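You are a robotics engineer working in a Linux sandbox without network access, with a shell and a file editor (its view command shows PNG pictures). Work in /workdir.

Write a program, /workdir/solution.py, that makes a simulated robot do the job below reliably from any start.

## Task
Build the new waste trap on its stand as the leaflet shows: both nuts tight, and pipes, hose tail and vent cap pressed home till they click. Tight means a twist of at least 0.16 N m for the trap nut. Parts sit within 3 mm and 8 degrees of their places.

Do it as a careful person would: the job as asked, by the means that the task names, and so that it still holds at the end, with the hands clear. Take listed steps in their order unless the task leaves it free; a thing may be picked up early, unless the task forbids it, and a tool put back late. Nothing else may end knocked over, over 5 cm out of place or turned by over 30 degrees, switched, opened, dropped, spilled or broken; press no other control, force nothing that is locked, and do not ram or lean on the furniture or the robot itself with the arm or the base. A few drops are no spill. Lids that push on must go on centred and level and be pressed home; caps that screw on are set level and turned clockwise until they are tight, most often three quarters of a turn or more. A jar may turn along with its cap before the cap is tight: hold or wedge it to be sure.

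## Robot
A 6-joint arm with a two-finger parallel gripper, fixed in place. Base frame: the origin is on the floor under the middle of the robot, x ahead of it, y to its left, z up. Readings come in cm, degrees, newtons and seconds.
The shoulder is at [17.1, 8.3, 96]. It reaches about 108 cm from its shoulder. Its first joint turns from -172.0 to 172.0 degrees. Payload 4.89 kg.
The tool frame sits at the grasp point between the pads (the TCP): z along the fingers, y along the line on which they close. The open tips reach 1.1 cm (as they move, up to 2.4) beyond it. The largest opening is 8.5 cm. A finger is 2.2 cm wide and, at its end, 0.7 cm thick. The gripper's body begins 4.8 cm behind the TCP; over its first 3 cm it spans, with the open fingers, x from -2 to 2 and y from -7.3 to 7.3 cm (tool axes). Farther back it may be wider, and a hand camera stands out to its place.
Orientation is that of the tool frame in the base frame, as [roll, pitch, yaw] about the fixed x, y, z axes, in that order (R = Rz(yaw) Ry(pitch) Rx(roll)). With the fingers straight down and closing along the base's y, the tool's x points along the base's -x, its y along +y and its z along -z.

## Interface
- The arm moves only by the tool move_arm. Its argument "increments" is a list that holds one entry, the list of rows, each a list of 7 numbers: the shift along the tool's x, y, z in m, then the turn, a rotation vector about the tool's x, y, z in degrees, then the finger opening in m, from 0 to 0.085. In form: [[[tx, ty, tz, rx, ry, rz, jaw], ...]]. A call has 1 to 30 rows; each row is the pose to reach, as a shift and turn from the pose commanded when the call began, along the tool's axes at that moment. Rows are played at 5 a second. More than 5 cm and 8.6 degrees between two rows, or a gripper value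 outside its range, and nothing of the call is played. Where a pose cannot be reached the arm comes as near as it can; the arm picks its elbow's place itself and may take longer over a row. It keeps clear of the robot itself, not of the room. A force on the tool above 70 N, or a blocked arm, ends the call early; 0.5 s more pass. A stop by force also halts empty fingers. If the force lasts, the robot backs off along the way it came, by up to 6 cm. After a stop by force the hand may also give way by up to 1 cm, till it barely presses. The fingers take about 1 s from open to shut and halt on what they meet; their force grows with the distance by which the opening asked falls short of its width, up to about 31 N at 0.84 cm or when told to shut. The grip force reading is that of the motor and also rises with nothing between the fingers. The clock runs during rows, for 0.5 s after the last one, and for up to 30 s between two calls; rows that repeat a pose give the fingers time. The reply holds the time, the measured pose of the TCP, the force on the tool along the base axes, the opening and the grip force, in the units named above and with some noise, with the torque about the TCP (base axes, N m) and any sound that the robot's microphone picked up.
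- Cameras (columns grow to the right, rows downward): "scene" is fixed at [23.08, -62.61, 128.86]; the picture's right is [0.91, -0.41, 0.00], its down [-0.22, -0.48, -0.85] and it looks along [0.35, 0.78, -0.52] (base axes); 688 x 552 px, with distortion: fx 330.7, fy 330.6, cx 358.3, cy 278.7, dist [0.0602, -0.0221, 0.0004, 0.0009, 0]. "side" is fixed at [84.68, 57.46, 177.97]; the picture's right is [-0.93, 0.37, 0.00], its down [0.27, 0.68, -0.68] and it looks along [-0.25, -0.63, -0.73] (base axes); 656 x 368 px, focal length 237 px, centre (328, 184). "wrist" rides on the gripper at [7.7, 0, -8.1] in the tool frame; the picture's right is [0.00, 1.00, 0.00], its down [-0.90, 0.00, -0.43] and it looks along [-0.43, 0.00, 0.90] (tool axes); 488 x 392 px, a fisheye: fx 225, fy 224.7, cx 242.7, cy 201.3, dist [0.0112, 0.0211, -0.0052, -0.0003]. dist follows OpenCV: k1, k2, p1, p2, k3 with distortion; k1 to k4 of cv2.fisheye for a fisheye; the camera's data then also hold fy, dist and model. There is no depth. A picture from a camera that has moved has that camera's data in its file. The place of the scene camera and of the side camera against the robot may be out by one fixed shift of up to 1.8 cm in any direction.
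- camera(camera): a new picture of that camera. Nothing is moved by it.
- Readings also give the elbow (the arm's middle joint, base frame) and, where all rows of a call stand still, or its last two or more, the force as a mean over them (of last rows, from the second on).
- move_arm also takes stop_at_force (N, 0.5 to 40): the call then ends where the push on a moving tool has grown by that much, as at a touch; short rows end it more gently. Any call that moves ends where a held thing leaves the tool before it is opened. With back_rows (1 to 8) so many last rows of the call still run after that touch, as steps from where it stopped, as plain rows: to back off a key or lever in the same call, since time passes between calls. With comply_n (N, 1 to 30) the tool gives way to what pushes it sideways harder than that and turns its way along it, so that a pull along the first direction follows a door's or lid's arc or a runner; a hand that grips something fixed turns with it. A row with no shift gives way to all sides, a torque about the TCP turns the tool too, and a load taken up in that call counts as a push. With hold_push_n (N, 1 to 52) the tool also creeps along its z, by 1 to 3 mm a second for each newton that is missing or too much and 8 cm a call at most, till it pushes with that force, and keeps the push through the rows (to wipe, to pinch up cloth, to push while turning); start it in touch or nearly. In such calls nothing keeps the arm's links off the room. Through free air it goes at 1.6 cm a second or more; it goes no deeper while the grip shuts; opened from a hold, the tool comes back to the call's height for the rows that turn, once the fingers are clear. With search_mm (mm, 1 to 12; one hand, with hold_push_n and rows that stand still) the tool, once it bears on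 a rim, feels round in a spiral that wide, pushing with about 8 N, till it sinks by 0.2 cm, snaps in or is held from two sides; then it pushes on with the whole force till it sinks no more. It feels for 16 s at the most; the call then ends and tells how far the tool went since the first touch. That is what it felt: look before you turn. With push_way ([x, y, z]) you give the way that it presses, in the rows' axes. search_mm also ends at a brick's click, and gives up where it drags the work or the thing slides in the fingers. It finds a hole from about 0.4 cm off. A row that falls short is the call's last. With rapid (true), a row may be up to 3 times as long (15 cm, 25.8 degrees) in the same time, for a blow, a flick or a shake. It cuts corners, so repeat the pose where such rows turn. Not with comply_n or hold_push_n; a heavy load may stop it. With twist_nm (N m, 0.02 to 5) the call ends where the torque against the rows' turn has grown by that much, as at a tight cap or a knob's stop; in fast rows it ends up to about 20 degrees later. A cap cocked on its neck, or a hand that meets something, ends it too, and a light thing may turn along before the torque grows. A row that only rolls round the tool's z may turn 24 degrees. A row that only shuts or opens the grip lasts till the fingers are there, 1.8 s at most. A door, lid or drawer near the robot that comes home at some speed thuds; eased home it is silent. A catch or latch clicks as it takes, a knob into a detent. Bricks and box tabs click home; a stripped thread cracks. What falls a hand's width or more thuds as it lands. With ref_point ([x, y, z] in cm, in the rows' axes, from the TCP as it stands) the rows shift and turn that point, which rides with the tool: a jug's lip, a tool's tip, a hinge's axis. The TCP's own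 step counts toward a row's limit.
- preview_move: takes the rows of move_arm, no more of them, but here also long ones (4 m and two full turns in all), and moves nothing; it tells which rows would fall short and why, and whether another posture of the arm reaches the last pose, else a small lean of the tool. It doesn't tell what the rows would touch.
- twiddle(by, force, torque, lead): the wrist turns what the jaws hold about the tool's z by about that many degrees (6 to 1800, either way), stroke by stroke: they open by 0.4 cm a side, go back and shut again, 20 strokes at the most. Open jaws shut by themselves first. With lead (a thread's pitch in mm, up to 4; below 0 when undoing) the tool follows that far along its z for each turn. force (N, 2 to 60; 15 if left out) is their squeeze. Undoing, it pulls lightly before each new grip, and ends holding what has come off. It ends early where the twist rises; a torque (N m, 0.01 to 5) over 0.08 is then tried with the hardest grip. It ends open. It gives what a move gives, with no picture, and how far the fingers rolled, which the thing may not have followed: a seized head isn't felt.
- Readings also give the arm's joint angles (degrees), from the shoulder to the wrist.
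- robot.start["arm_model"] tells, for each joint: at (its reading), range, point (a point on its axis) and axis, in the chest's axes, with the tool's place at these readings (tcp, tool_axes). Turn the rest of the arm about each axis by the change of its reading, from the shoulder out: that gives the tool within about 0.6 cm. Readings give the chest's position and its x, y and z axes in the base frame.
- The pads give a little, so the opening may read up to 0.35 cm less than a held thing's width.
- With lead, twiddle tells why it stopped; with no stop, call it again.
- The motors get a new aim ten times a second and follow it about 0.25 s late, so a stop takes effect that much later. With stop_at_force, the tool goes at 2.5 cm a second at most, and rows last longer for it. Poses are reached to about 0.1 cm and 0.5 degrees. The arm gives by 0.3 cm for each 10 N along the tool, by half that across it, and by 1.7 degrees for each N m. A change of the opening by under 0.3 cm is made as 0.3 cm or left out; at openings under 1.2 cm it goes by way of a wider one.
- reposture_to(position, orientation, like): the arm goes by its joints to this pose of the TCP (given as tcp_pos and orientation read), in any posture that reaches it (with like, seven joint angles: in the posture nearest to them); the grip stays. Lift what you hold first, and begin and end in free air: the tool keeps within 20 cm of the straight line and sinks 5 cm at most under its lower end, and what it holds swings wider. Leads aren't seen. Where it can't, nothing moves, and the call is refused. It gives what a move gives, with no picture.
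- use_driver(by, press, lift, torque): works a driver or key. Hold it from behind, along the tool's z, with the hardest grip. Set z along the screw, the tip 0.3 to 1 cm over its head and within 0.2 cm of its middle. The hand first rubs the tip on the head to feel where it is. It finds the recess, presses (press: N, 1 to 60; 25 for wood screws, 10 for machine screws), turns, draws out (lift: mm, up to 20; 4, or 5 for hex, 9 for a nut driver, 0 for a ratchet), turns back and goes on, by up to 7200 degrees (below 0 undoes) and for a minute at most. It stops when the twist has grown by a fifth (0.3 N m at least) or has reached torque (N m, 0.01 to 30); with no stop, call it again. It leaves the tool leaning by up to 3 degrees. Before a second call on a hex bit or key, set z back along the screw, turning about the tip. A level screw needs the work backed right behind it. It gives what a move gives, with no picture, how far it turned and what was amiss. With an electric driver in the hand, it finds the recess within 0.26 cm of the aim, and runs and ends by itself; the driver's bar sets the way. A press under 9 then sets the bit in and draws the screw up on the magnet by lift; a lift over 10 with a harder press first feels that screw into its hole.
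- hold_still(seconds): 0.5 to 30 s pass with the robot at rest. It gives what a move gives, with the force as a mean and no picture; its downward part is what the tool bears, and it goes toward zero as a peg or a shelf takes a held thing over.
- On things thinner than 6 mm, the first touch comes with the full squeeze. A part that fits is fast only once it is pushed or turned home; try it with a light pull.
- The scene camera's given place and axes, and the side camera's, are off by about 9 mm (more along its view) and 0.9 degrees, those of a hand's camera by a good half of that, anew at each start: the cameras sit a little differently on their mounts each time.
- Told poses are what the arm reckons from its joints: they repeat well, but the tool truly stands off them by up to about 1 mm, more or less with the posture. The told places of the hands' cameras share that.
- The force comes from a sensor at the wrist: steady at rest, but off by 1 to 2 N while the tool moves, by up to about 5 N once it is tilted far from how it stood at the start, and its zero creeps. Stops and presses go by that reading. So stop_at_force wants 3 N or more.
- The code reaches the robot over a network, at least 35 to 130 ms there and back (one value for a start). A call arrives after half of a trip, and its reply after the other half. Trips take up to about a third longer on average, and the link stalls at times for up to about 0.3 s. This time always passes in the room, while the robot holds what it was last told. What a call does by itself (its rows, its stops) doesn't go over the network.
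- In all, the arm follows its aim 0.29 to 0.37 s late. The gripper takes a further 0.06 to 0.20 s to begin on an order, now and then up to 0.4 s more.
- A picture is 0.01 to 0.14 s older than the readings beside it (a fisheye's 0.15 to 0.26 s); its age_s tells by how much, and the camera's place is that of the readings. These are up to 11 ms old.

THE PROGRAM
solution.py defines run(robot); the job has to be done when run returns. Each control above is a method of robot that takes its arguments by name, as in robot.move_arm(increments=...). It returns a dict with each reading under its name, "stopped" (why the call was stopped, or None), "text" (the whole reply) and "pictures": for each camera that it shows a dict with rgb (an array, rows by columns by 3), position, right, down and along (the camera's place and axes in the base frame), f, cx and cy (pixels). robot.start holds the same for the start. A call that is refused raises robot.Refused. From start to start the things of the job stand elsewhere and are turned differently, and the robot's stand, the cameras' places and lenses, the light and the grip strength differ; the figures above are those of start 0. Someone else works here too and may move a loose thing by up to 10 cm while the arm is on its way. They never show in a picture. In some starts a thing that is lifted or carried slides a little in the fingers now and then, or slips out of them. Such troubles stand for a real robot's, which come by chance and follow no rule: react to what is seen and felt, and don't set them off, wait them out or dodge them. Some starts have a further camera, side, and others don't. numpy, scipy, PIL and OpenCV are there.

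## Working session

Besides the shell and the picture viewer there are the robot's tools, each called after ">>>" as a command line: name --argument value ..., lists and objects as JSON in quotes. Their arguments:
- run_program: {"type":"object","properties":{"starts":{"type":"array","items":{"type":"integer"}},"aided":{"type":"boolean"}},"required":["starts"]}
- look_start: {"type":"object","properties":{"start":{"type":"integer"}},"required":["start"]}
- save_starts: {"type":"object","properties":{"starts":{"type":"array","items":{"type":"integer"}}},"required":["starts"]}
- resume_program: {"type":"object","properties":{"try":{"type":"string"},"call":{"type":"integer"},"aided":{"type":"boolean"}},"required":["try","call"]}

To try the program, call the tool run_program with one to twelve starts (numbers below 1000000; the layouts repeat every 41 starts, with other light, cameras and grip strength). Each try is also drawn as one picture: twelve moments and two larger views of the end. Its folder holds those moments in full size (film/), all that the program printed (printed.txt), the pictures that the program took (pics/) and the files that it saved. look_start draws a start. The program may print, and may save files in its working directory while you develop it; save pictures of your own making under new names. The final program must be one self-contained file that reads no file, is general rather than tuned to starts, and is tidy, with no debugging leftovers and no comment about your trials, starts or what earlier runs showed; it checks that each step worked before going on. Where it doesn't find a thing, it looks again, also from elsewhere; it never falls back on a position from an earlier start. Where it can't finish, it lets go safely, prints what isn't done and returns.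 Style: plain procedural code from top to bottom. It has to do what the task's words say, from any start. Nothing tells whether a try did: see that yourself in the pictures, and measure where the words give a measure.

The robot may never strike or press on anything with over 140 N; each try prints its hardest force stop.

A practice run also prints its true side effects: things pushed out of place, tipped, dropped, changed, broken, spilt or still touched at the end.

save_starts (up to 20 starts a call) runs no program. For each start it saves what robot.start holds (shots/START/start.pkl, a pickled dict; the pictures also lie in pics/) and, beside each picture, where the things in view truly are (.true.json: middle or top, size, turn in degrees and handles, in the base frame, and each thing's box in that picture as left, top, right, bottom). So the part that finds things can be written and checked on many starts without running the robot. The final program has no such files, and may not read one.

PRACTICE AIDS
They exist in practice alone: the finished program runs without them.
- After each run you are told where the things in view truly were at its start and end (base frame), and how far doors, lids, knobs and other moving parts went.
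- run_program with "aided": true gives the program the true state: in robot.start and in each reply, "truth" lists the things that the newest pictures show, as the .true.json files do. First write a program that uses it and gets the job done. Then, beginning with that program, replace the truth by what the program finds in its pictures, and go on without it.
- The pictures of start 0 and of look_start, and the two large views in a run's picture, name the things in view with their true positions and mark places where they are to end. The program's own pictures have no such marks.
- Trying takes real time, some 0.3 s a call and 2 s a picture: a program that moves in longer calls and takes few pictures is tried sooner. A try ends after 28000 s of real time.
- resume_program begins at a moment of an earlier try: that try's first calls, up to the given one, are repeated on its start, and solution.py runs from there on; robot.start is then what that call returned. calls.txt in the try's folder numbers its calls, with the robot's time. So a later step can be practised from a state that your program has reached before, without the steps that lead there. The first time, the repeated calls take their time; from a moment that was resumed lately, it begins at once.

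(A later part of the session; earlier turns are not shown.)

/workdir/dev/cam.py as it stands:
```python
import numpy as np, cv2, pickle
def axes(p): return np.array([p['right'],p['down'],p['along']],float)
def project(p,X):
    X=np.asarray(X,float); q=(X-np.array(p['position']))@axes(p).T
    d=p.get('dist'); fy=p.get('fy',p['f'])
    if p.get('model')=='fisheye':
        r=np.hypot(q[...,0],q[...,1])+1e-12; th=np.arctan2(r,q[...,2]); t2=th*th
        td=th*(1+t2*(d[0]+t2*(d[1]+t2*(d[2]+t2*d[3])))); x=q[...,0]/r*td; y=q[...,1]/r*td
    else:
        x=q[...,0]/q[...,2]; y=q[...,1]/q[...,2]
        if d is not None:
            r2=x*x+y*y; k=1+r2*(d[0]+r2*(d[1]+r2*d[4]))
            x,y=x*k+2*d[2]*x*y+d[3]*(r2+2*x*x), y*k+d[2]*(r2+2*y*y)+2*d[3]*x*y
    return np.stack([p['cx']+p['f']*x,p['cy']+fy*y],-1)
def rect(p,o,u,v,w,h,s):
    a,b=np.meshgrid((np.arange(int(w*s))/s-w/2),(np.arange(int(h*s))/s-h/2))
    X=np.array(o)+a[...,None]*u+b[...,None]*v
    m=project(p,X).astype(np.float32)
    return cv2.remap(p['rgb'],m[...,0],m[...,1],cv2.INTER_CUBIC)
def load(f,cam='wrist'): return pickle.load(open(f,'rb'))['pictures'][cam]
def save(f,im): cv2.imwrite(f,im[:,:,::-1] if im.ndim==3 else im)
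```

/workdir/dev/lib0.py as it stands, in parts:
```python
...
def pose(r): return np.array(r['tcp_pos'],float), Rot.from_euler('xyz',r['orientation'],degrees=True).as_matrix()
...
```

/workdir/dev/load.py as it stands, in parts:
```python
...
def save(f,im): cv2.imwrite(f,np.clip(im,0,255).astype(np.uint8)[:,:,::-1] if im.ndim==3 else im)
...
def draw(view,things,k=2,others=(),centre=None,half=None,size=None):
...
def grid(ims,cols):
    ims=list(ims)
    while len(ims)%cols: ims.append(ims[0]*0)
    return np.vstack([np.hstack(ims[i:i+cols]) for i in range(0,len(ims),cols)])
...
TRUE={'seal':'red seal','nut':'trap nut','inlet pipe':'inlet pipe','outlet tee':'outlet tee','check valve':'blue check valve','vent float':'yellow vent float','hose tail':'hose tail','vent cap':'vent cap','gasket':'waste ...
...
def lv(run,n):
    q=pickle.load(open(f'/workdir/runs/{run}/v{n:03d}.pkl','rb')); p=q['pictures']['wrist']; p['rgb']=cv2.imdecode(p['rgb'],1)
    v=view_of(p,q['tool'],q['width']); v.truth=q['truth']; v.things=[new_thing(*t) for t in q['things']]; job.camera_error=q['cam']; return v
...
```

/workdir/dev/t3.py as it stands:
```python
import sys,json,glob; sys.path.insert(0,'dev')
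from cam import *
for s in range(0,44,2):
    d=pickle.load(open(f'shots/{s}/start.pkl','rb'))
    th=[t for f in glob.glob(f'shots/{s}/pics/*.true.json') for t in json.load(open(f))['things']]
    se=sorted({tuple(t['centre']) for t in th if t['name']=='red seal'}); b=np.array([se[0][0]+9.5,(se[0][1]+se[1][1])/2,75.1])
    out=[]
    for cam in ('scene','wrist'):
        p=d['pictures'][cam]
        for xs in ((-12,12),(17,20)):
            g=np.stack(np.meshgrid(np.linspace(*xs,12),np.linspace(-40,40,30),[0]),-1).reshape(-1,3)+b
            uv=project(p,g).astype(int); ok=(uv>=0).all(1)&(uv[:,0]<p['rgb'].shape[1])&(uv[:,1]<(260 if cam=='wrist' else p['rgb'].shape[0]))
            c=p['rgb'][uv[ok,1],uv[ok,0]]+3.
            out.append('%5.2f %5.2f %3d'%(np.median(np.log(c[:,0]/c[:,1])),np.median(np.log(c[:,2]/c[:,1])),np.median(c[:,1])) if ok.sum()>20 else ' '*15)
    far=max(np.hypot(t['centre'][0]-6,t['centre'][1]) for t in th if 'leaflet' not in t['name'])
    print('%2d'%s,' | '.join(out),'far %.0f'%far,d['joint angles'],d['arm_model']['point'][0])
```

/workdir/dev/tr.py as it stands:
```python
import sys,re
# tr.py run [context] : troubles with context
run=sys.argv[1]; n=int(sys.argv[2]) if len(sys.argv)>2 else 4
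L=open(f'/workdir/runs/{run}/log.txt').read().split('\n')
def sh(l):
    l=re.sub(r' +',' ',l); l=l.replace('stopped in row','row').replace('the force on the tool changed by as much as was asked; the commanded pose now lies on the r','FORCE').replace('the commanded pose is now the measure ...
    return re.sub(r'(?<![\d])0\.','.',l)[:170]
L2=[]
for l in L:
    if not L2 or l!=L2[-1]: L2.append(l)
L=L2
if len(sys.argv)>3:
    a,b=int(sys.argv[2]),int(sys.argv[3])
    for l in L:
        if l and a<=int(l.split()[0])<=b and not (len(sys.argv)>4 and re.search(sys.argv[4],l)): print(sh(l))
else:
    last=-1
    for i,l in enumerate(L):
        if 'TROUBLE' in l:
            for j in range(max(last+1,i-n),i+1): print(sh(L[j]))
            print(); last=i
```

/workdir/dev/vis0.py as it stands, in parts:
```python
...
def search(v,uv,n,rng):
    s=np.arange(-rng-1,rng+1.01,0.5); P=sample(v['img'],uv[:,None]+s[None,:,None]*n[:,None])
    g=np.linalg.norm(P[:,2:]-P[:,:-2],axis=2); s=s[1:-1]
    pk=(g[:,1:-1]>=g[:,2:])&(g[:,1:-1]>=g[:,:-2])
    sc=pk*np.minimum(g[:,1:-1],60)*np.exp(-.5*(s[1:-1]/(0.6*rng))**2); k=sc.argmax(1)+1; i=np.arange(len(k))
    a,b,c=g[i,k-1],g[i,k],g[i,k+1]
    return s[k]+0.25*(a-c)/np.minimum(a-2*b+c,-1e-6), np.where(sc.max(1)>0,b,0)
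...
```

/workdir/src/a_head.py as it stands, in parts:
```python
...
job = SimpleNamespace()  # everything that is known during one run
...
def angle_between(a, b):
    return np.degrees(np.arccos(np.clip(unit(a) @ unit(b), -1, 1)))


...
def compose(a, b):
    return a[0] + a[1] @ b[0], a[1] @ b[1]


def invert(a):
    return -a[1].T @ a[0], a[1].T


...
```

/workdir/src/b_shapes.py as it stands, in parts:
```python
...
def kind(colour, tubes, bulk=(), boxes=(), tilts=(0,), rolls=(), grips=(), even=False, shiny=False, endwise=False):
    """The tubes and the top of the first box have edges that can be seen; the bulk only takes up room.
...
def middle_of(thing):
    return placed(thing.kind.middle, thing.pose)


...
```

View /tmp/o.png

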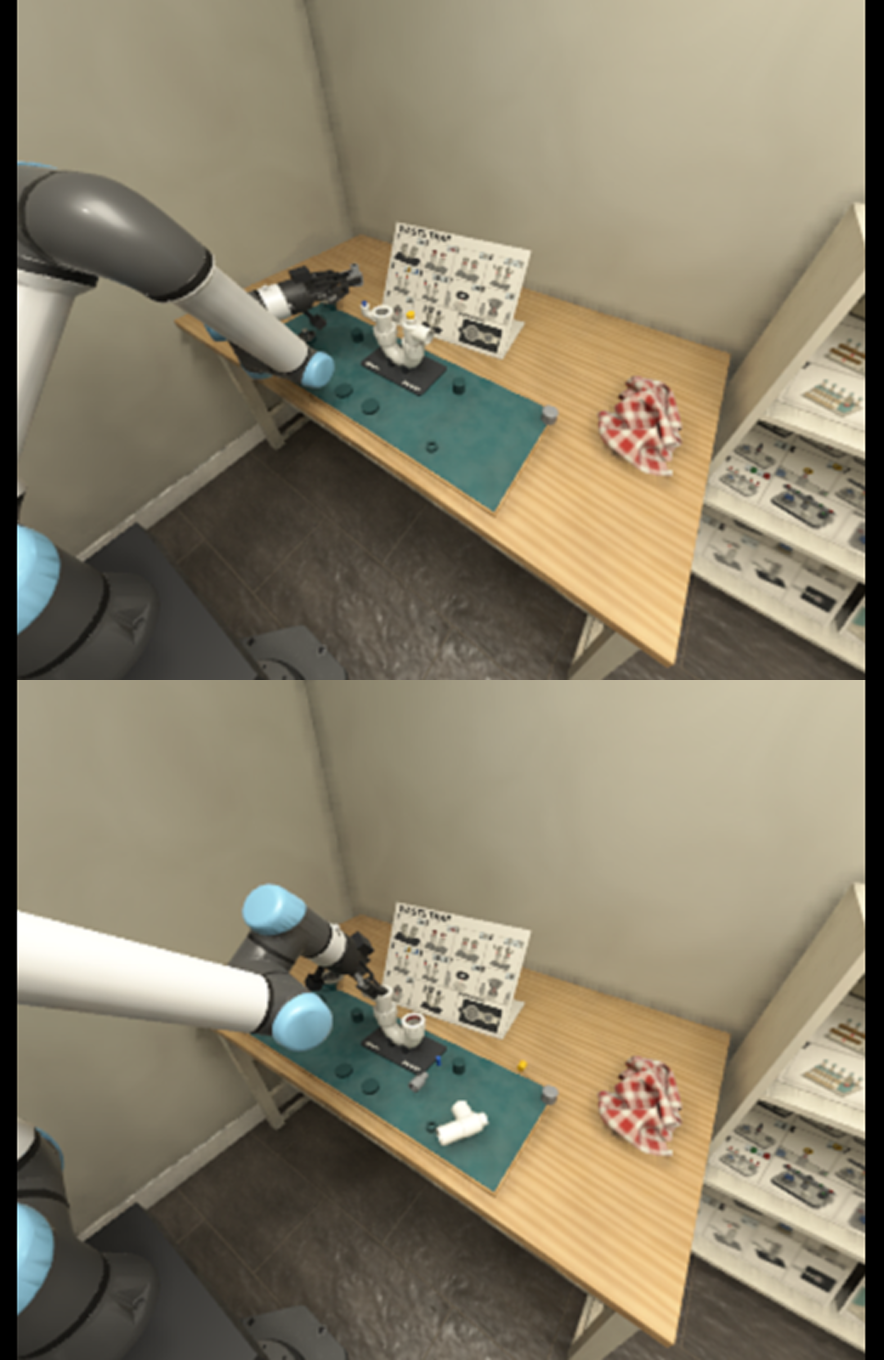

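```bash
cd /workdir; cat /tmp/t3.py; cat dev/listtruth.py; python3 - <<'E'
import json,glob,numpy as np
seen=[]
for s in range(41):
    T={}
    for f in glob.glob(f'/workdir/shots/{s}/pics/*.true.json'):
        d=json.load(open(f)); d=d if isinstance(d,list) else d.get('things',d)
        for t in d: T[(t['name'],tuple(np.round(t['centre'])))]=t
    st=[t for t in T.values() if 'stand' in t['name']]
    far=[(round(np.hypot(t['centre'][0]-6,t['centre'][1])),t['name'].split()[-1],t['centre'][:2],t['tilt']) for t in T.values() if np.hypot(t['centre'][0]-6,t['centre'][1])>92 and t['name'] not in('waste trap leaflet',)]
    print(s,len(T),st[0]['centre'][:2] if st else None,far)
print(t)
E
```

```text
exec(open('/workdir/dev/load.py').read())
for s in [int(a) for a in sys.argv[1:]] or SURVEYS:
    vs=setup(s); st=pickle.load(open(f'shots/{s}/start.pkl','rb')); measure_arm(st); job.pose=rpose(st)
    job.loose=list(pickle.load(open(f'/tmp/det{s}.pkl','rb'))[0]); job.built=[job.stand]; line=f'{s} x{job.stand.pose[0][0]:.0f}'; t=time.time()
    for sp in STEPS:
        p=next(q for q in job.loose if q.name==sp.name); t0=time.time()
        vp=viewpoints(middle_of(p),2,p); pl=plan_grasp(p,sp); tag=sp.name.split()[-1][:4]
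        if pl is None:
            line+=f'\n   {tag} NONE {middle_of(p)} tilt {angle_between(p.pose[1][:,2],Z):.0f} aside {plan_grasp(p,ASIDE) is not None}\n'
        else:
            tool=compose(pl.pose,pl.grasp); g=compose(pl.goal,pl.grasp); load=placed(p.kind.points[::5],invert(pl.grasp))
            R=[find_route(a,b,8.5,surroundings()) for a,b in zip([job.pose]+vp,vp)]+[find_route(vp[-1],backed(tool,6),pl.widths[1],surroundings()),find_route(shifted(tool,Z*4),shifted(g,Z*(sp.mouth+4)),pl.widths[0],surroundings(p),load)]
            line+=f' {tag} {pl.cost:.1f} {angle_between(tool[1][:,2],-Z):.0f}/{angle_between(g[1][:,2],-Z):.0f}'+(f' w{pl.widths[0]}' if pl.widths[0]!=p.kind.grips[0][2] else '')+('' if all(R) and len(vp)==2 else f' ROUTE{[r is not None for r in R]}')+(f' T{time.time()-t0:.0f}' if time.time()-t0>6 else '')+' |'
            job.pose=backed(g,5)
        job.loose=[q for q in job.loose if q is not p]; p.pose=seat_of(sp); p.pose=shifted(p.pose,-Z*{'nut':.9}.get(p.name,0)); job.built.append(p)
    print(line,'t %.0f'%(time.time()-t),flush=True)
import json,glob,pickle,sys
for s in map(int,sys.argv[1:]):
    th={}
    for f in glob.glob(f'shots/{s}/pics/*.true.json'):
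        for t in json.load(open(f))['things']:
            th[(t['name'],tuple(t['centre']))]=t
    d=pickle.load(open(f'shots/{s}/start.pkl','rb'))
    print('== start',s,d['tcp_pos'],d['orientation'],'sh',d['arm_model']['point'][1],d['chest position'],'scene',d['pictures']['scene']['position'], {k:v['rgb'].shape for k,v in d['pictures'].items()})
    for k in sorted(th):
        t=th[k]; print('   %-20s'%t['name'],t['centre'],t['size'],t['yaw'],t['tilt'],t['foot_top_z'],{a:b for a,b in t.items() if a not in('name','centre','size','yaw','tilt','foot_top_z','box')} or '')
0 13 None []
1 16 [73.1, 11.0] []
2 13 None [(92, 'cap', [89.5, -39.0], 90)]
3 13 None []
4 15 [68.1, 6.0] []
5 13 None []
6 15 [68.1, 11.0] []
7 13 None []
8 15 [73.1, 6.0] []
9 13 None []
10 16 [68.1, 1.0] []
11 15 [83.1, 11.0] [(97, 'bowl', [91.3, 46.1], 0)]
12 13 None []
13 13 None [(94, 'bowl', [88.5, 44.6], 1), (92, 'float', [96.6, -18.6], 0), (93, 'pipe', [92.2, 35.5], 71)]
14 13 None [(93, 'tail', [96.9, -19.8], 90), (94, 'cap', [99.4, -13.9], 90)]
15 15 [88.1, 11.0] [(95, 'tail', [98.7, -20.3], 82)]
16 13 None []
17 13 None []
18 13 None []
19 13 None []
20 13 None []
21 13 None []
22 14 [73.1, 1.0] []
23 15 [73.1, 11.0] []
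24 13 None []
25 13 None []
26 15 [83.1, -4.0] []
27 13 None []
28 14 [88.1, 11.0] [(100, 'bowl', [96.2, 43.5], 0), (96, 'tail', [99.0, -25.3], 113)]
29 15 [83.1, 1.0] []
30 15 [73.1, 6.0] []
31 16 [68.1, 1.0] []
32 15 [73.1, 6.0] []
33 13 None [(96, 'bowl', [91.5, 43.4], 0)]
34 15 [68.1, -4.0] []
35 13 None [(96, 'bowl', [87.6, 49.8], 0)]
36 13 None [(95, 'bowl', [95.7, 32.5], 59)]
37 13 None []
38 15 [83.1, 1.0] []
39 13 None [(104, 'bowl', [97.3, 48.9], 59)]
40 13 None [(104, 'bowl', [97.1, 50.0], 59)]
{'name': 'vent cap', 'centre': [63.4, -2.3, 76.6], 'size': [3.5, 3.5, 3.1], 'yaw': 58.0, 'tilt': 0, 'foot_top_z': [75.1, 78.2], 'box': [443, 323, 456, 338]}
```

```bash
cd /workdir; grep -n "=====" runs/019_start9/log.txt | sed -n 6,14p; python3 dev/tr.py 019_start9 690 735 ; echo ...; python3 dev/tr.py 019_start9 790 1010 "review|search" | head -50; echo; python3 dev/tr.py 019_start7 5 | head -60
```

```text
135:  478 v67 ===== inlet pipe call 244 real 848
165:  566 v80 ===== outlet tee call 292 real 983
201:  679 v96 ===== check valve call 352 real 1151
282:  880 v120 ===== check valve call 469 real 1465
307:  997 v136 ===== check valve call 524 real 1603
328: 1051 v145 ===== vent float call 553 real 1674
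348: 1102 v154 ===== hose tail call 580 real 1743
453: 1332 v171 ===== vent cap call 711 real 2198
476: 1395 v180 ===== gasket call 746 real 2279
 691 v98 review check valve [ 83.61 -16.66 76.3 ] tilt .8 sh .70 n 60 m 8 ERR [ .01 -.06 -.1 ] tilt 0 yaw 154.0
 691 v98 plan .54 lean 14/15 (1.20 2.70) tcp [.21 .07 4.35] cam el 61
 695 v99 before grasp .74 31
 695 v99 final check valve [ 83.82 -16.65 76.3 ] tilt 10.5 sh .67 n 92 m 6 ERR [ .22 -.05 -.1 ] tilt 0 yaw 154.0
 701 v99 grip check valve 1.20 1.24
 703 v100 held [-.09 -.07 -.57] [ -.94 -26. -.69] sh .88 n 23 ERR [.39 .04 .36] tilt 3 yaw 154.0
 710 v101 held [-.01 .04 -.01] [-.1 .16 -.09] sh .88 n 23 ERR [.11 .55 .16] tilt 36 yaw -153.0
 710 v101 built .71 306.00 [78.09 -4.09 85.94] -.31
 710 v101 aim [-. .01 -. ] [-. -.02 5.54]
 712 v102 held [.01 .06 .01] [ .1 .33 -1.16] sh .88 n 22 ERR [.03 .51 .07] tilt 36 yaw -153.0
 712 v102 built .71 305.00 [78.09 -4.09 85.94] -.31
 712 v102 aim [-. . .] [-.1 .04 2.25]
 712 v102 peck [. . .]
 715 v102 > row 4: FORCEo [78.38 7.66 95.02] [-.4 -.1 -.4]
 715 v102 short [ .02 -.02 1.84] [-.4 -.1 -.4]
 717 v102 short [ .02 -.02 1.8 ] [-1.6 -.8 5.5]
 718 v102 peck [.1 . . ]
 721 v102 > row 5: FORCEo [78.48 7.71 95.03] [-.3 .2 -.1]
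 721 v102 short [.13 .02 1.85] [-.3 .2 -.1]
 723 v102 short [.12 .01 1.82] [-1.3 -.2 5.6]
 724 v102 peck [-.1 . . ]
 727 v102 > row 7: FORCEo [78.21 7.66 94.94] [-.9 -1. -1.1]
 727 v102 short [-.14 -.03 1.76] [-.9 -1. -1.1]
 729 v102 short [-.07 -.15 1.33] [-1.3 -3.1 4.1]
 731 v102 short [-.1 -.15 1.21] [-2.4 -2.3 5.1]
 732 v102 short [-.1 -.17 1.16] [-1. -3.4 5.7]
 734 v102 peck [. . .]
...
 790 v105 built .52 520.00 [78.13 -4.02 85.94] -.69
 790 v105 inspect check valve [78.65 6.91 89.89] tilt 2.7 sh .86 n 27 m 7 ERR [ 3.05 -1.89 14.19] tilt 90 yaw -4.0
 790 v105 off [ .43 .16 -1.03] 2.65
 790 v105 TROUBLE the check valve does not sit in its place
 819 v111 built .55 895.00 [78.1 -4.04 85.94] -.66
 830 v114 built .54 864.00 [78.12 -3.97 85.94] -.79
 830 v114 inspect inlet pipe [78.33 2.97 87.61] tilt 2.0 sh .91 n 290 m 62 ERR [ .03 -.03 -.09] tilt 2 yaw -94.0
 830 v114 off [-.01 -. .05] 2.03
 830 v114 yaw error 2.74
 839 v114 grip inlet pipe 5.20 5.16
 856 v117 built .73 944.00 [78.13 -3.99 85.94] -.79
 856 v117 inspect inlet pipe [78.2 2.98 87.62] tilt 1.8 sh .90 n 279 m 59 ERR [ . -.02 -.08] tilt 2 yaw -92.0
 856 v117 off [-.09 .02 .06] 1.82
 856 v117 yaw error 1.33
 868 v120 built .76 925.00 [78.13 -4.06 85.94] -.70
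 868 v120 inspect outlet tee [ 78.07 -10.25 88.49] tilt .5 sh .80 n 255 m 63 ERR [-.03 -.05 -.11] tilt 0 yaw -90.0
 868 v120 off [-.01 -.03 -.16] .45
 868 v120 yaw error -1.36
 875 v120 > row 10: FORCE [78.19 .64 94.34] [-.2 -.1 .5]
 875 v120 touch [ .06 -.06 -.48]
 877 v120 > None heard: snap [78.17 .62 94.19] [-1.9 -2.6 17.1]
 880 v120 ===== check valve call 469 real 1465
 912 v126 plan None
 923 v128 plan aside 4.40 lean 30/30 (1.20 2.70) tcp [-2.07 -.7 1.66] cam el 74
 937 v129 before grasp .86 30
 937 v129 final check valve [75.56 8.74 75.63] tilt 90.8 sh .81 n 99 m 11 ERR [-.04 -.06 -.07] tilt 90 yaw -4.0
 942 v129 grip check valve 1.20 1.16
 944 v130 held [.02 .02 .03] [-.04 -.1 -.07] sh .74 n 17 ERR [-.05 -.06 -.04] tilt 90 yaw -5.0
 944 v130 aside 2.30 [ 72.62 -30.68 75.21] 30.00
 944 v130 TROUBLE there is no clear way
 948 v130 aside 2.30 [ 72.62 -30.68 75.21] 30.00
 948 v130 TROUBLE there is no clear way
 951 v130 aside 2.30 [ 72.62 -30.68 75.21] 30.00
 966 v130 > row 8: FORCEo [ 72.65 -31.9 77.75] [-.2 .2 .2]
 982 v133 refound check valve [ 72.66 -28.94 75.54] tilt 84.6 sh .76 n 90 m 8 ERR [-.04 -.04 -.16] tilt 90 yaw .0
 997 v136 built .65 925.00 [78.16 -4.06 85.94] -.50
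 997 v136 ===== check valve call 524 real 1603
 1008 v138 plan 3.24 lean 29/60 (1.20 2.70) tcp [-2.12 .02 3.18] cam el 74

 578 v73 plan 3.69 lean 51/45 (2.80 4.30) tcp [-1.04 1.68 11.46] cam el 89
 582 v74 before grasp .80 91
 582 v74 final outlet tee [ 81.38 -18.7 77.16] tilt 89.0 sh .83 n 363 m 46 ERR [-.02 -.1 .06] tilt 90 yaw -105.0
 589 v74 grip outlet tee 2.80 2.64
 590 v74 > row 3: the held thing left the tool;  [ 76.09 -14.63 81.49] [ 1. -2.1 -.1]
 592 v74 TROUBLE the outlet tee slipped out of the fingers

 844 v111 aim [-.02 -.02 . ] [-.05 -.04 2.16]
 844 v111 peck [. . .]
 850 v111 > row 20: FORCE [83.04 1.24 96.39] [-.5 .3 .3]
 850 v111 short [ .04 -. -.02] [-.5 .3 .3]
 850 v112 held [-.11 -.06 -.56] [ -.78 -42.3 -.32] sh .88 n 27 ERR [ .09 -.24 .48] tilt 0 yaw -85.0
 850 v112 TROUBLE a pose is out of reach
```

```bash
cd /workdir; python3 dev/tr.py 019_start8 443 676 "short|peck|FORCE|built" | cut -c1-140| head -32; echo; python3 dev/tr.py 019_start5 545 700 "short|peck|FORCE|built" | cut -c1-140 | tail -22; echo;  python3 dev/tr.py 019_start28 395 530 "peck|FORCE|built" | cut -c1-140 | head -50
```

```text
 443 v56 ===== inlet pipe call 247 real 897
 451 v58 review inlet pipe [72.72 23.82 76.68] tilt 84.7 sh .94 n 288 m 92 ERR [ .02 .02 -.12] tilt 85 yaw -149.0
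 451 v58 plan 1.59 lean 40/45 (5.20 6.70) tcp [-.26 -1.19 9.07] cam el 89
 454 v59 before grasp .75 123
 454 v59 final inlet pipe [72.72 23.82 76.73] tilt 85.0 sh .91 n 412 m 80 ERR [ .02 .02 -.07] tilt 85 yaw -149.0
 460 v59 grip inlet pipe 5.20 5.13
 462 v60 held [-.08 .04 .08] [ .13 -.78 .68] sh .88 n 114 ERR [-.02 -.06 -.06] tilt 85 yaw -150.0
 467 v61 held [-.11 -.03 -.08] [ .73 -1.59 -.13] sh .72 n 102 ERR [ .07 -.26 -.14] tilt 4 yaw -130.0
 467 v61 aim [-.03 .06 -. ] [ .11 -.26 7.6 ]
 470 v62 held [-.02 .03 -.06] [-.18 -.82 -.09] sh .78 n 101 ERR [ .11 -.31 -.11] tilt 6 yaw -130.0
 470 v62 aim [-.01 .06 -. ] [ .05 -.04 4.4 ]
 473 v62 > row 7: FORCEo [73.9 9.64 95.95] [-1.3 3.8 3.8]
 479 v62 > row 6: FORCEo [73.95 9.58 95.91] [-2. 4.1 4.1]
 484 v62 > row 5: FORCEo [73.81 9.62 95.94] [-1.4 4. 4.7]
 490 v62 > row 6: FORCEo [73.9 9.62 95.92] [-1.7 3.1 4.3]
 496 v62 > row 6: FORCEo [73.78 9.58 95.96] [-1.4 4.6 3. ]
 503 v62 > row 6: FORCEo [73.76 9.69 95.94] [-1.8 4. 3.7]
 509 v62 > row 6: FORCEo [73.9 9.5 95.9] [-1.9 4.3 3.3]
 513 v63 held [-.03 . .01] [-.45 .25 -.24] sh .78 n 103 ERR [ .15 -.27 -.13] tilt 7 yaw -130.0
 513 v63 aim [-.02 .05 -. ] [.06 .09 4.36]
 516 v63 > row 7: FORCEo [73.85 9.65 95.94] [-1.8 4. 3.9]
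 522 v63 > row 5: FORCEo [74.09 9.61 95.95] [-2.6 3.4 3.5]
 528 v63 > row 6: FORCEo [73.68 9.68 95.96] [-.9 4. 3.3]
 534 v63 > row 6: FORCEo [73.98 9.79 95.96] [-1.3 3.9 3.3]
 540 v63 > row 6: FORCEo [73.76 9.47 95.93] [-.6 4. 3.1]
 546 v63 > row 5: FORCEo [73.75 9.73 95.96] [-1.8 4.4 2.9]
 552 v63 > row 6: FORCEo [73.96 9.47 95.89] [-1.6 4.4 3.7]
 557 v64 held [-.02 -.02 -.01] [ .17 -.88 .03] sh .78 n 99 ERR [ .21 -.32 -.09] tilt 6 yaw -131.0
 557 v64 aim [-.02 .07 -. ] [ .03 -.07 4.44]
 560 v64 > row 6: FORCEo [73.86 9.62 95.93] [-1.7 4.1 3.4]
 575 v64 > row 3: it sank and bears again, or is held from two sides; the commanded pose is now the measured o went [.06, -.01, -3.42] [73.9
 575 v65 held [ .12 -. .13] [-.29 3.48 .5 ] sh .81 n 109 ERR [-.11 .03 -.16] tilt 1 yaw -129.0

 593 v77 aim [ .06 -.06 -. ] [-.26 -.15 7.58]
 595 v78 held [.03 .03 .02] [ .09 .26 -.36] sh .82 n 99 ERR [-.19 -.2 -.19] tilt 2 yaw -70.0
 595 v78 aim [ .04 -.03 -. ] [-.05 .01 4.38]
 599 v78 > row 8: FORCEo [74.28 2.85 98.57] [ 1.2 -.2 1.2]
 605 v78 > row 6: FORCEo [74.37 2.92 98.59] [ 1.1 -.1 1.4]
 611 v78 > row 6: FORCEo [74.19 2.79 98.52] [ 1.1 -.2 1.2]
 617 v78 > row 5: FORCEo [74.33 2.96 98.57] [.6 .1 1.4]
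 623 v78 > row 6: FORCEo [74.24 2.81 98.54] [ .7 -.2 1.1]
 629 v78 > row 5: FORCEo [74.27 2.93 98.6 ] [ .8 -.3 1.1]
 635 v78 > row 6: FORCEo [74.29 2.8 98.55] [.6 .3 1. ]
 640 v79 held [-.08 -.02 -.02] [ .24 -.15 .09] sh .80 n 96 ERR [-.19 -.29 -.21] tilt 4 yaw -71.0
 640 v79 aim [ .04 -.02 -. ] [ .08 -.02 4.34]
 643 v79 > row 8: FORCEo [74.23 2.78 98.56] [ .8 -.1 .8]
 649 v79 > row 6: FORCEo [74.47 2.8 98.59] [ .6 -.1 1.6]
 655 v79 > row 6: FORCEo [74.12 2.79 98.57] [1.3 .1 .9]
 661 v79 > row 6: FORCEo [74.42 3.04 98.58] [.6 . .9]
 668 v79 > row 7: FORCEo [74.13 2.68 98.53] [1. . 1.]
 674 v79 > row 5: FORCEo [74.2 3.07 98.6 ] [ 1.1 -.2 1.4]
 680 v79 > row 6: FORCEo [74.29 2.66 98.59] [.7 .1 1.2]
 684 v80 held [-.04 .04 .08] [.2 .12 .83] sh .81 n 92 ERR [-.24 -.3 -.23] tilt 5 yaw -72.0
 684 v80 aim [ .04 -.06 -. ] [-. -.03 4.33]
 688 v80 > row 8: FORCEo [74.37 2.73 98.57] [ .6 -.6 .9]

 402 v57 review inlet pipe [85.63 28.11 76.68] tilt 84.6 sh .94 n 292 m 92 ERR [-.07 .01 -.12] tilt 85 yaw -122.0
 402 v57 plan 1.77 lean 40/45 (5.20 6.70) tcp [-.25 -1.19 9.07] cam el 89
 406 v58 before grasp .83 124
 406 v58 final inlet pipe [85.63 28.11 76.7 ] tilt 84.9 sh .92 n 411 m 82 ERR [-.07 .01 -.1 ] tilt 85 yaw -122.0
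 411 v58 grip inlet pipe 5.20 5.09
 414 v59 held [-.07 .02 .03] [-.2 -.41 .62] sh .88 n 111 ERR [-. -.01 -.11] tilt 85 yaw -122.0
 420 v60 held [-.47 -.05 .05] [.08 2.58 .8 ] sh .75 n 100 ERR [-.07 .1 -.15] tilt 2 yaw -170.0
 420 v60 aim [-.02 .11 . ] [-.07 -.08 7.36]
 422 v61 held [-.03 -.02 . ] [ .56 -.45 .44] sh .70 n 101 ERR [-.11 .03 -.13] tilt 1 yaw -170.0
 422 v61 aim [ .02 .06 -. ] [-.11 -.01 4.39]
 426 v61 > row 9: FORCEo [87.92 14.84 96.16] [-.8 . -.9]
 426 v61 short [-.03 .04 3.35] [-.8 . -.9]
 428 v61 short [-.04 .06 3.02] [-2.5 1.2 5.7]
 430 v61 short [-.03 .06 3. ] [-2.4 .5 5.1]
 434 v61 > row 6: FORCEo [87.93 14.79 95.81] [.3 .3 . ]
 434 v61 short [-.05 .03 3. ] [.3 .3 . ]
 436 v61 short [-.02 .04 2.66] [-2.5 1. -1. ]
 437 v61 short [-.03 .04 2.15] [-3.4 1.9 6.2]
 439 v61 short [-.02 .03 2.15] [-2.2 2. 4.4]
 443 v61 > row 6: FORCEo [88. 14.82 94.98] [ .2 -.3 -.7]
 443 v61 short [. .04 2.17] [ .2 -.3 -.7]
 445 v61 short [.01 .04 2.15] [-4.3 .2 4.5]
 449 v61 > row 6: FORCEo [88. 14.84 94.98] [-1.7 1.7 -.4]
 449 v61 short [. .03 2.16] [-1.7 1.7 -.4]
 451 v61 short [.01 .02 2.17] [-4.9 1. 3.8]
 456 v61 > row 7: FORCEo [87.88 14.8 94.94] [ .2 .6 -.7]
 456 v61 short [-.01 -.01 2.13] [ .2 .6 -.7]
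 457 v61 short [-. -.02 2.13] [-2.1 2.1 4.1]
 462 v61 > row 7: FORCEo [87.91 14.86 94.97] [-.4 . -.3]
 462 v61 short [.01 .03 2.15] [-.4 . -.3]
 464 v61 short [.02 .04 2.14] [-5. .4 3.9]
 468 v61 > row 6: FORCEo [87.91 14.8 94.96] [-.3 1.7 -.1]
 468 v61 short [ .02 -.01 2.15] [-.3 1.7 -.1]
 470 v61 short [ .03 -.01 2.15] [-2.2 2.6 3.9]
 474 v61 > row 7: FORCEo [87.87 14.87 94.87] [.2 .2 .1]
 474 v61 short [-. .02 2.05] [.2 .2 .1]
 476 v61 short [-.01 .03 2.05] [-2.5 -.3 6.2]
 480 v61 > row 6: FORCEo [87.97 14.77 94.96] [-1. .4 -.2]
 480 v61 short [ .01 -.01 2.15] [-1. .4 -.2]
 482 v61 short [. .02 2.12] [-3.5 1.7 5.3]
 485 v62 held [ .03 -. .07] [-.16 .79 -.16] sh .73 n 100 ERR [-.08 .07 -.13] tilt 1 yaw -169.0
 485 v62 aim [ .04 .05 -. ] [.1 .13 4.34]
 491 v62 > row 20: FORCE [87.97 14.95 94.91] [ .2 .7 -.8]
 491 v62 short [-.03 .11 2.03] [ .2 .7 -.8]
 493 v62 short [-.04 .08 1.18] [-.7 .6 -.4]
 494 v62 short [-.05 .03 . ] [.1 .3 2.2]
 494 v63 held [ .02 -.01 . ] [ .11 .21 -.07] sh .74 n 98 ERR [-.07 .08 -.18] tilt 1 yaw -170.0
 511 v66 inspect inlet pipe [90.46 16.01 87.53] tilt 1.5 sh .86 n 300 m 51 ERR [-.04 .01 -.17] tilt 1 yaw -170.0
 511 v66 off [ .13 .03 -.01] 1.54
 511 v66 yaw error 80.30
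```

```bash
cd /workdir; cat > /tmp/a.py <<'E'
exec(open('/workdir/dev/load.py').read())
ims=[]
import re
for s in (12,10,13,28,3,40,5,6,8,9):
    L=[l for l in open(f'runs/019_start{s}/log.txt') if 'final vent cap' in l]
    for l in (L[:4] if s==12 else L[:1]):
        n=int(l.split()[1][1:])
        for k in (n-2,n-1):
            v=lv(f'019_start{s}',k); p=[t for t in v.things if t.name=='vent cap'][0]
            im=draw(v,[],centre=middle_of(p),half=3.2,size=190); cv2.putText(im,f'{s} t'+l.split('tilt')[-1].split()[0],(3,14),0,.5,(255,0,0),1); ims.append(im)
save('/tmp/o.png',grid(ims,8))
E
python3 /tmp/a.py
```

```text
(no output)
```

View /tmp/o.png

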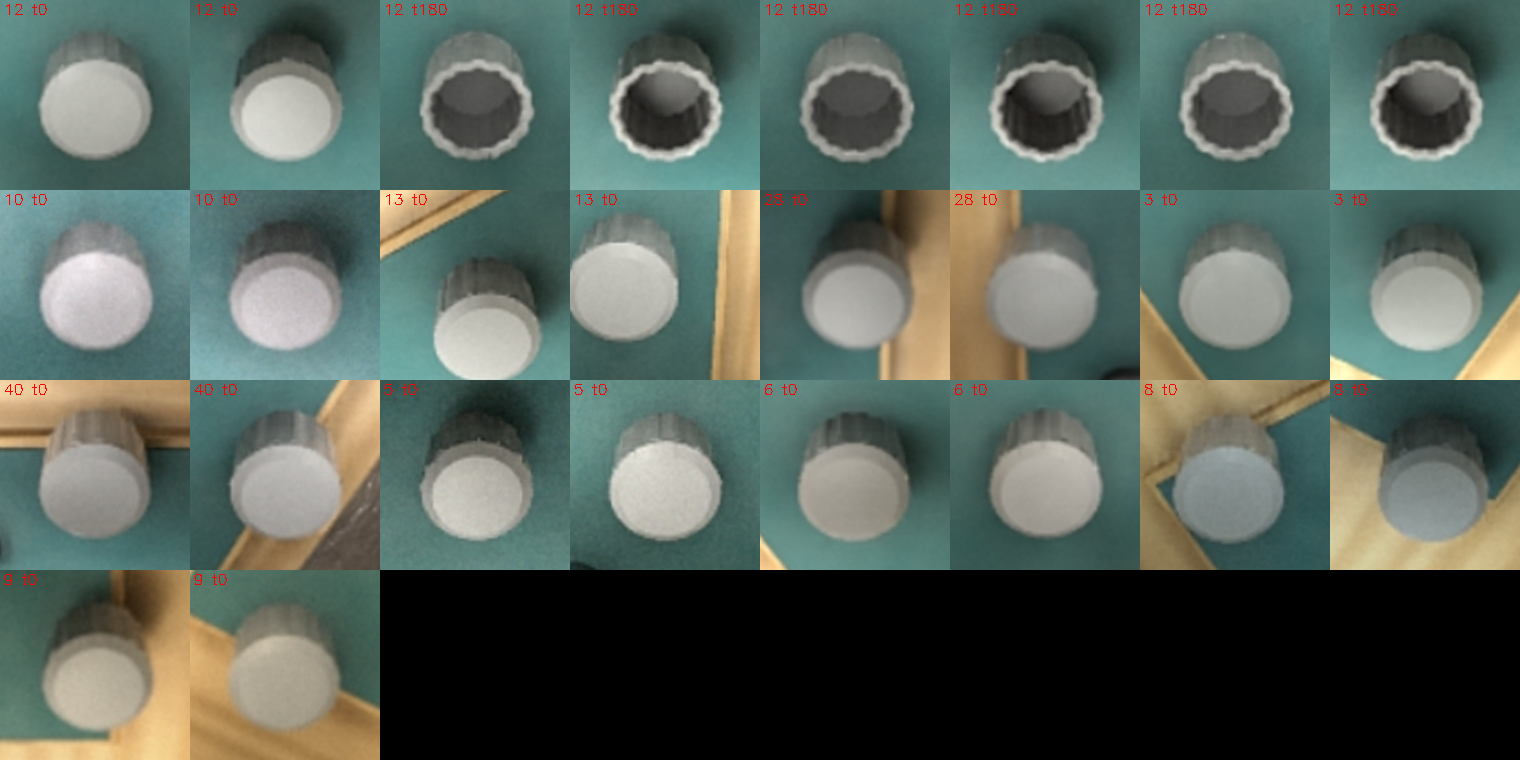

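```bash
cd /workdir; python3 dev/tr.py 019_start6 294 330 | head -12; for s in 2 3 10 5 12 13; do echo == $s; grep TROUBLE runs/019_start$s/log.txt | cut -c1-100 | grep -v "vent cap does not go"; done;  python3 dev/tr.py 019_start13 896 1000 "short|peck|built" | cut -c1-130| head -40
```

```text
 294 v47 > row 8: FORCEo [53.08 -3.36 78.75] [ . -.2 .7]
 294 v47 TROUBLE the fingers met something on their way in
 308 v50 review nut [52.27 -3.3 76.11] tilt 23.9 sh .11 n 340 m -0 ERR [-2.53 -4.2 .01] tilt 0 yaw -92.0
 308 v50 refound nut [54.79 .82 75.96] tilt .4 sh .74 n 378 m 58 ERR [-.01 -.08 -.14] tilt 0 yaw -92.0
 328 v53 built .84 838.00 [68.02 10.92 85.99] .32
 328 v53 check seal [68.07 6.31 86.11] tilt .2 sh .96 n 237 m 54 ERR [-.03 -.09 .01] tilt 0 yaw -89.0
 328 v53 ===== outlet nut call 175 real 627
== 2
  753 v109 TROUBLE the hose tail slipped out of the fingers
== 3
  890 v117 TROUBLE the vent cap has been moved
== 10
== 5
  707 v80 TROUBLE the outlet tee does not go into its place
== 12
  786 v102 TROUBLE the check valve slipped out of the fingers
 1158 v147 TROUBLE the vent cap slipped out of the fingers
 2373 v241 TROUBLE the vent cap slipped out of the fingers
 2436 v251 TROUBLE the vent cap slipped out of the fingers
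== 13
  912 v128 TROUBLE the hose tail does not sit in its place
 896 v125 > row 25: FORCE heard: pop [86.5 22.24 92.2 ] [ .3 -2.4 1. ]
 896 v126 held [-.01 -.01 -.04] [ .01 .06 -.05] sh .88 n 36 ERR [ .14 .06 -.08] tilt 1 yaw -173.0
 912 v128 inspect hose tail [87.83 22.17 92.46] tilt 2.1 sh .93 n 105 m 37 ERR [ .03 -.03 -.24] tilt 2 yaw -172.0
 912 v128 off [-.24 .25 -.12] 2.06
 912 v128 TROUBLE the hose tail does not sit in its place
 923 v131 review hose tail [87.81 22.17 92.48] tilt 1.8 sh .89 n 162 m 23 ERR [ .01 -.03 -.22] tilt 2 yaw -172.0
 935 v134 check vent float [88.1 6.48 93.59] tilt .4 sh .90 n 67 m 12 ERR [-.1 -.02 -.11] tilt 0 yaw 162.0
 935 v134 check check valve [88.01 21.82 90.91] tilt .0 sh .11 n 7 m -1 ERR [ .21 -.18 -.09] tilt 2 yaw -124.0
 950 v137 inspect inlet pipe [88.02 18.12 87.6 ] tilt 2.2 sh .80 n 229 m 41 ERR [ .02 .02 -.1 ] tilt 2 yaw -88.0
 950 v137 off [.01 .08 .04] 2.21
 950 v137 yaw error -1.57
 960 v140 inspect outlet tee [88.22 4.88 88.55] tilt .9 sh .88 n 286 m 69 ERR [ .02 -.02 -.05] tilt 0 yaw -88.0
 960 v140 off [ .04 .01 -.12] .87
 960 v140 yaw error -1.63
 968 v140 > row 11: FORCE [88.04 15.83 94.32] [-.1 -1.4 .3]
 968 v140 touch [ . -.05 -.49]
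 973 v140 > None heard: snap [87.99 15.73 94.19] [-4. -5.3 26.7]
 974 v140 > row 3: the held thing left the tool;  [88.04 15.99 95.19] [ .2 -.3 -.7]
 976 v140 ===== hose tail call 513 real 1644
 984 v142 review hose tail [87.91 21.84 92.55] tilt .3 sh .91 n 108 m 46 ERR [ .01 .04 -.15] tilt 0 yaw -172.0
 984 v142 plan .23 lean 0/0 (2.86 4.36) tcp [-. . 3.49] cam el 46
 989 v143 before grasp .93 53
 989 v143 final hose tail [87.92 21.83 92.55] tilt .3 sh .93 n 161 m 48 ERR [ .02 .03 -.15] tilt 0 yaw -172.0
 996 v143 grip hose tail 2.86 2.88
 998 v144 held [-.01 .03 -.01] [.1 .26 . ] sh .83 n 33 ERR [-.01 .05 -.17] tilt 0 yaw -172.0
 999 v145 held [ .02 -. -.01] [-.11 -.47 -. ] sh .84 n 36 ERR [-.05 . -.14] tilt 0 yaw -172.0
 999 v145 aim [ .05 -.15 -. ] [-.02 .03 6.18]
```

```bash
cd /workdir; ls runs/019_start12 | grep -v "pkl$"; cat > dev/fin.py <<'E'
import sys,glob,pickle,numpy as np
for d in sorted(sum((glob.glob(f'/workdir/runs/{a}*') for a in sys.argv[1:]),[])):
    T={}
    for f in sorted(glob.glob(d+'/v*.pkl'))[-5:]:
        for t in pickle.load(open(f,'rb'))['truth']: T[t['name']]=t
    if 'trap bend stand' not in T: print(d,'no truth'); continue
    s=T['trap bend stand']; out=d.split('/')[-1]+' stand %s y%.0f'%(s['centre'][:2],s['yaw'])
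    for n,y in (('inlet pipe',None),('outlet tee',None),('hose tail',10.8),('vent cap',-4.6),('waste gasket',4.6),('waste bowl',4.6),('basket strainer',4.6)):
        t=T.get(n)
        if t and y is None: out+=' | %s y%.0f t%d'%(n[:5],t['yaw'],t['tilt'])
        elif t: out+=' | %s %.1f %.1f z%.1f'%(n.split()[-1][:5],t['centre'][0]-s['centre'][0],t['centre'][1]-s['centre'][1]-y,t['centre'][2])
    print(out)
E
python3 dev/fin.py 019
```

```text
calls.txt
film
film.png
log.txt
pics
printed.txt
solution.py
019_start10 stand [68.1, 1.0] y-90 | inlet y-90 t0 | outle y-91 t0 | tail 0.0 0.0 z92.6 | cap 0.0 0.0 z94.1 | gaske 0.0 0.1 z92.3 | bowl 0.0 0.1 z92.8 | strai 0.0 0.0 z94.9
019_start12 stand [83.1, 1.0] y-90 | inlet y-93 t0 | outle y-91 t0 | tail 0.3 0.0 z92.6 | cap -0.1 0.0 z94.1 | gaske 0.0 0.1 z92.3 | bowl 0.1 0.0 z92.8 | strai 0.1 0.0 z94.9
019_start13 stand [88.1, 11.0] y-90 | inlet y-88 t0 | outle y-88 t0 | tail -0.2 0.0 z92.6 | cap 0.1 0.1 z94.1 | gaske 0.0 0.1 z92.3 | bowl 0.0 0.1 z92.8 | strai 0.0 0.1 z94.9
019_start2 stand [78.3, -3.9] y-90 | inlet y-90 t0 | outle y-90 t0 | tail 0.0 0.0 z92.6 | cap -0.1 0.0 z94.1 | gaske 0.0 0.0 z92.3 | bowl 0.0 -0.1 z92.8 | strai 0.0 -0.1 z94.9
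019_start28 stand [87.4, 11.5] y-95 | inlet y-95 t0 | outle y-96 t0 | tail 1.0 -0.1 z92.6 | cap -0.4 0.0 z94.1 | gaske 0.4 0.0 z92.3 | bowl 0.4 -0.1 z92.8 | strai 0.4 0.0 z94.9
019_start3 stand [83.1, 6.0] y-90 | inlet y-89 t0 | outle y-89 t0 | tail -0.1 0.0 z92.6 | cap 0.0 0.0 z94.1 | gaske 0.0 0.0 z92.3 | bowl 0.0 0.0 z92.8 | strai 0.0 -0.1 z94.9
019_start40 stand [83.1, 16.0] y-90 | inlet y-103 t0 | outle y-91 t0 | tail 1.4 -0.2 z92.6 | cap -0.1 0.0 z94.1 | gaske -0.1 0.0 z92.3 | bowl -0.1 0.0 z92.8 | strai -0.2 0.0 z94.9
019_start5 stand [73.1, 6.0] y-90 | inlet y-92 t0 | outle y-91 t0 | tail 0.3 0.0 z92.6 | cap 0.0 0.0 z94.1 | gaske 0.0 -0.1 z92.3 | bowl 0.0 0.0 z92.8 | strai 0.0 -0.1 z94.9
019_start6 stand [68.0, 10.9] y-90 | inlet y-90 t0 | outle y-90 t0 | tail 0.1 -0.0 z92.6 | cap 0.1 -0.0 z94.1 | gaske -0.1 0.1 z92.3 | bowl 0.0 0.0 z92.8 | strai 0.0 0.0 z94.9
019_start7 stand [83.1, 6.0] y-90 | inlet y-91 t0 | outle y-90 t0 | tail 0.1 0.0 z92.6 | cap 0.0 0.0 z94.1 | gaske 0.0 -0.1 z92.3 | bowl 0.0 -0.1 z92.8 | strai 0.0 0.0 z94.9
019_start8 stand [73.3, 4.1] y-89 | inlet y-90 t0 | outle y-88 t0 | tail 0.0 0.0 z92.6 | cap 0.0 0.0 z94.1 | gaske 0.0 0.1 z92.3 | bowl 0.0 0.0 z92.8 | strai 0.0 0.0 z94.9
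019_start9 stand [78.1, -4.0] y-90 | inlet y-90 t0 | outle y-90 t0 | tail 0.0 0.0 z92.6 | cap 0.0 0.0 z94.1 | gaske 0.0 0.0 z92.3 | bowl 0.0 0.0 z92.8 | strai 0.0 0.0 z94.9
```

```bash
cd /workdir; cp -r src /tmp/src019; cat > dev/held_set.py <<'E'
# builds /tmp/held.pkl: sequences of held views [(run,name,[view numbers],bias)]
import glob,re,pickle,sys,numpy as np
out=[]
for f in sorted(sum((glob.glob(f'/workdir/runs/{a}*/log.txt') for a in sys.argv[1:]),[])):
    run=f.split('/')[-2]; L=open(f).read().split('\n')
    E=[np.array(re.search(r'ERR \[(.*?)\]',l).group(1).split(),float) for l in L if ' inspect ' in l and 'ERR' in l]
    if not E: continue
    bias=np.median(E,0); cur=None
    for l in L:
        if ' grip ' in l: cur=(run,l.split(' grip ')[1].rsplit(' ',2)[0],[],bias); out.append(cur)
        if ' held [' in l: cur[2].append(int(l.split()[1][1:]))
out=[o for o in out if o[2]]
pickle.dump(out,open('/tmp/held.pkl','wb')); print(len(out),sum(len(o[2]) for o in out))
E
python3 dev/held_set.py 018 019
cat > dev/held_test.py <<'E'
exec(open('/workdir/dev/load.py').read())
def trial(fn,names=None,part_of=(0,1),verbose=0.2):
    R=[]
    for k,(run,name,ns,bias) in enumerate(pickle.load(open('/tmp/held.pkl','rb'))):
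        if (names and name not in names) or k%part_of[1]!=part_of[0]: continue
        if name=='vent cap' and run=='019_start12': continue
        hold=None; job.slid=False
        for i,n in enumerate(ns[:4]):
            v=lv(run,n); p=min([t for t in v.things if t.name==name],key=lambda t:np.linalg.norm(middle_of(t)-v.tool[0]))
            if hold is not None: p.pose=compose(v.tool,hold)
            job.board,job.leaflet=v.things[0],None; job.built=[]; job.loose=v.things[1:]; job.held=p; job.pose=v.tool; job.width=v.opening
            job.hold=compose(invert(v.tool),p.pose); job.views_held=i; bad=''
            try: fn(v)
            except Trouble: bad='TROUBLE'
            hold=job.hold; ts=[t for t in v.truth if t['name']==TRUE[name]]
            if not ts or i!=2: continue
            t=min(ts,key=lambda t:np.linalg.norm(middle_of(p)-t['centre'])); e=middle_of(p)-t['centre']-bias
            tilt=angle_between(p.pose[1][:,2],Z); tt=min(t['tilt'],180-t['tilt']) if p.kind.even else t['tilt']
            R.append((name,run,n,np.hypot(*e[:2]),e[2],tilt-tt,bad))
            if R[-1][3]>verbose or abs(e[2])>verbose+.1 or abs(tilt-tt)>3.5 or bad: print('  ',run,name,n,e,'tilt %.1f vs %d'%(tilt,tt),bad,flush=True)
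    for name in dict.fromkeys(r[0] for r in R):
        a=np.array([r[3:6] for r in R if r[0]==name]); print(name,len(a),'rms',np.sqrt((a**2).mean(0)),'median',np.median(np.abs(a),0))
E
cat > /tmp/h0.py <<'E'
exec(open('/workdir/dev/held_test.py').read())
t=time.time(); trial(measure_held); print(time.time()-t)
E
python3 /tmp/h0.py
```

```text
249 902
   019_start12 check valve 114 [0.27 0.08 0.03] tilt 0.6 vs 8 
   019_start28 hose tail 121 [ 0.28 -0.04  0.04] tilt 0.4 vs 2 
   019_start28 bowl 180 [ 0.16  0.12 -0.06] tilt 0.6 vs 0 
   019_start40 vent float 104 [0.25 0.   0.08] tilt 0.9 vs 6 
   019_start7 nut 50 [-0.17 -0.12 -0.01] tilt 0.8 vs 1 
   019_start7 vent cap 148 [ 0.21  0.07 -0.01] tilt 1.0 vs 2 
   019_start8 inlet pipe 62 [ 0.14 -0.31  0.05] tilt 0.9 vs 6 
   019_start8 hose tail 162 [ 0.64 -0.15  0.4 ] tilt 5.3 vs 3 
   019_start9 inlet pipe 73 [0.26 0.   0.1 ] tilt 0.4 vs 0 
   019_start9 check valve 102 [0.07 0.54 0.18] tilt 0.3 vs 36 
   019_start9 hose tail 160 [ 0.54 -0.17  0.22] tilt 0.4 vs 0 
seal 32 rms [0.06 0.05 0.67] median [0.06 0.04 0.53]
nut 33 rms [0.13 0.07 0.79] median [0.12 0.03 0.61]
inlet pipe 17 rms [0.14 0.06 1.32] median [0.08 0.04 0.25]
outlet tee 18 rms [0.11 0.12 0.88] median [0.07 0.11 0.73]
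check valve 17 rms [0.16 0.1  8.97] median [0.06 0.09 1.62]
vent float 17 rms [0.1  0.1  1.48] median [0.07 0.07 0.49]
hose tail 18 rms [0.23 0.12 0.91] median [0.08 0.04 0.59]
vent cap 15 rms [0.1  0.09 0.7 ] median [0.07 0.09 0.52]
gasket 16 rms [0.05 0.06 0.85] median [0.05 0.04 0.71]
bowl 19 rms [0.08 0.05 0.5 ] median [0.06 0.03 0.55]
strainer 15 rms [0.06 0.09 0.54] median [0.05 0.08 0.61]
23.251611471176147
```

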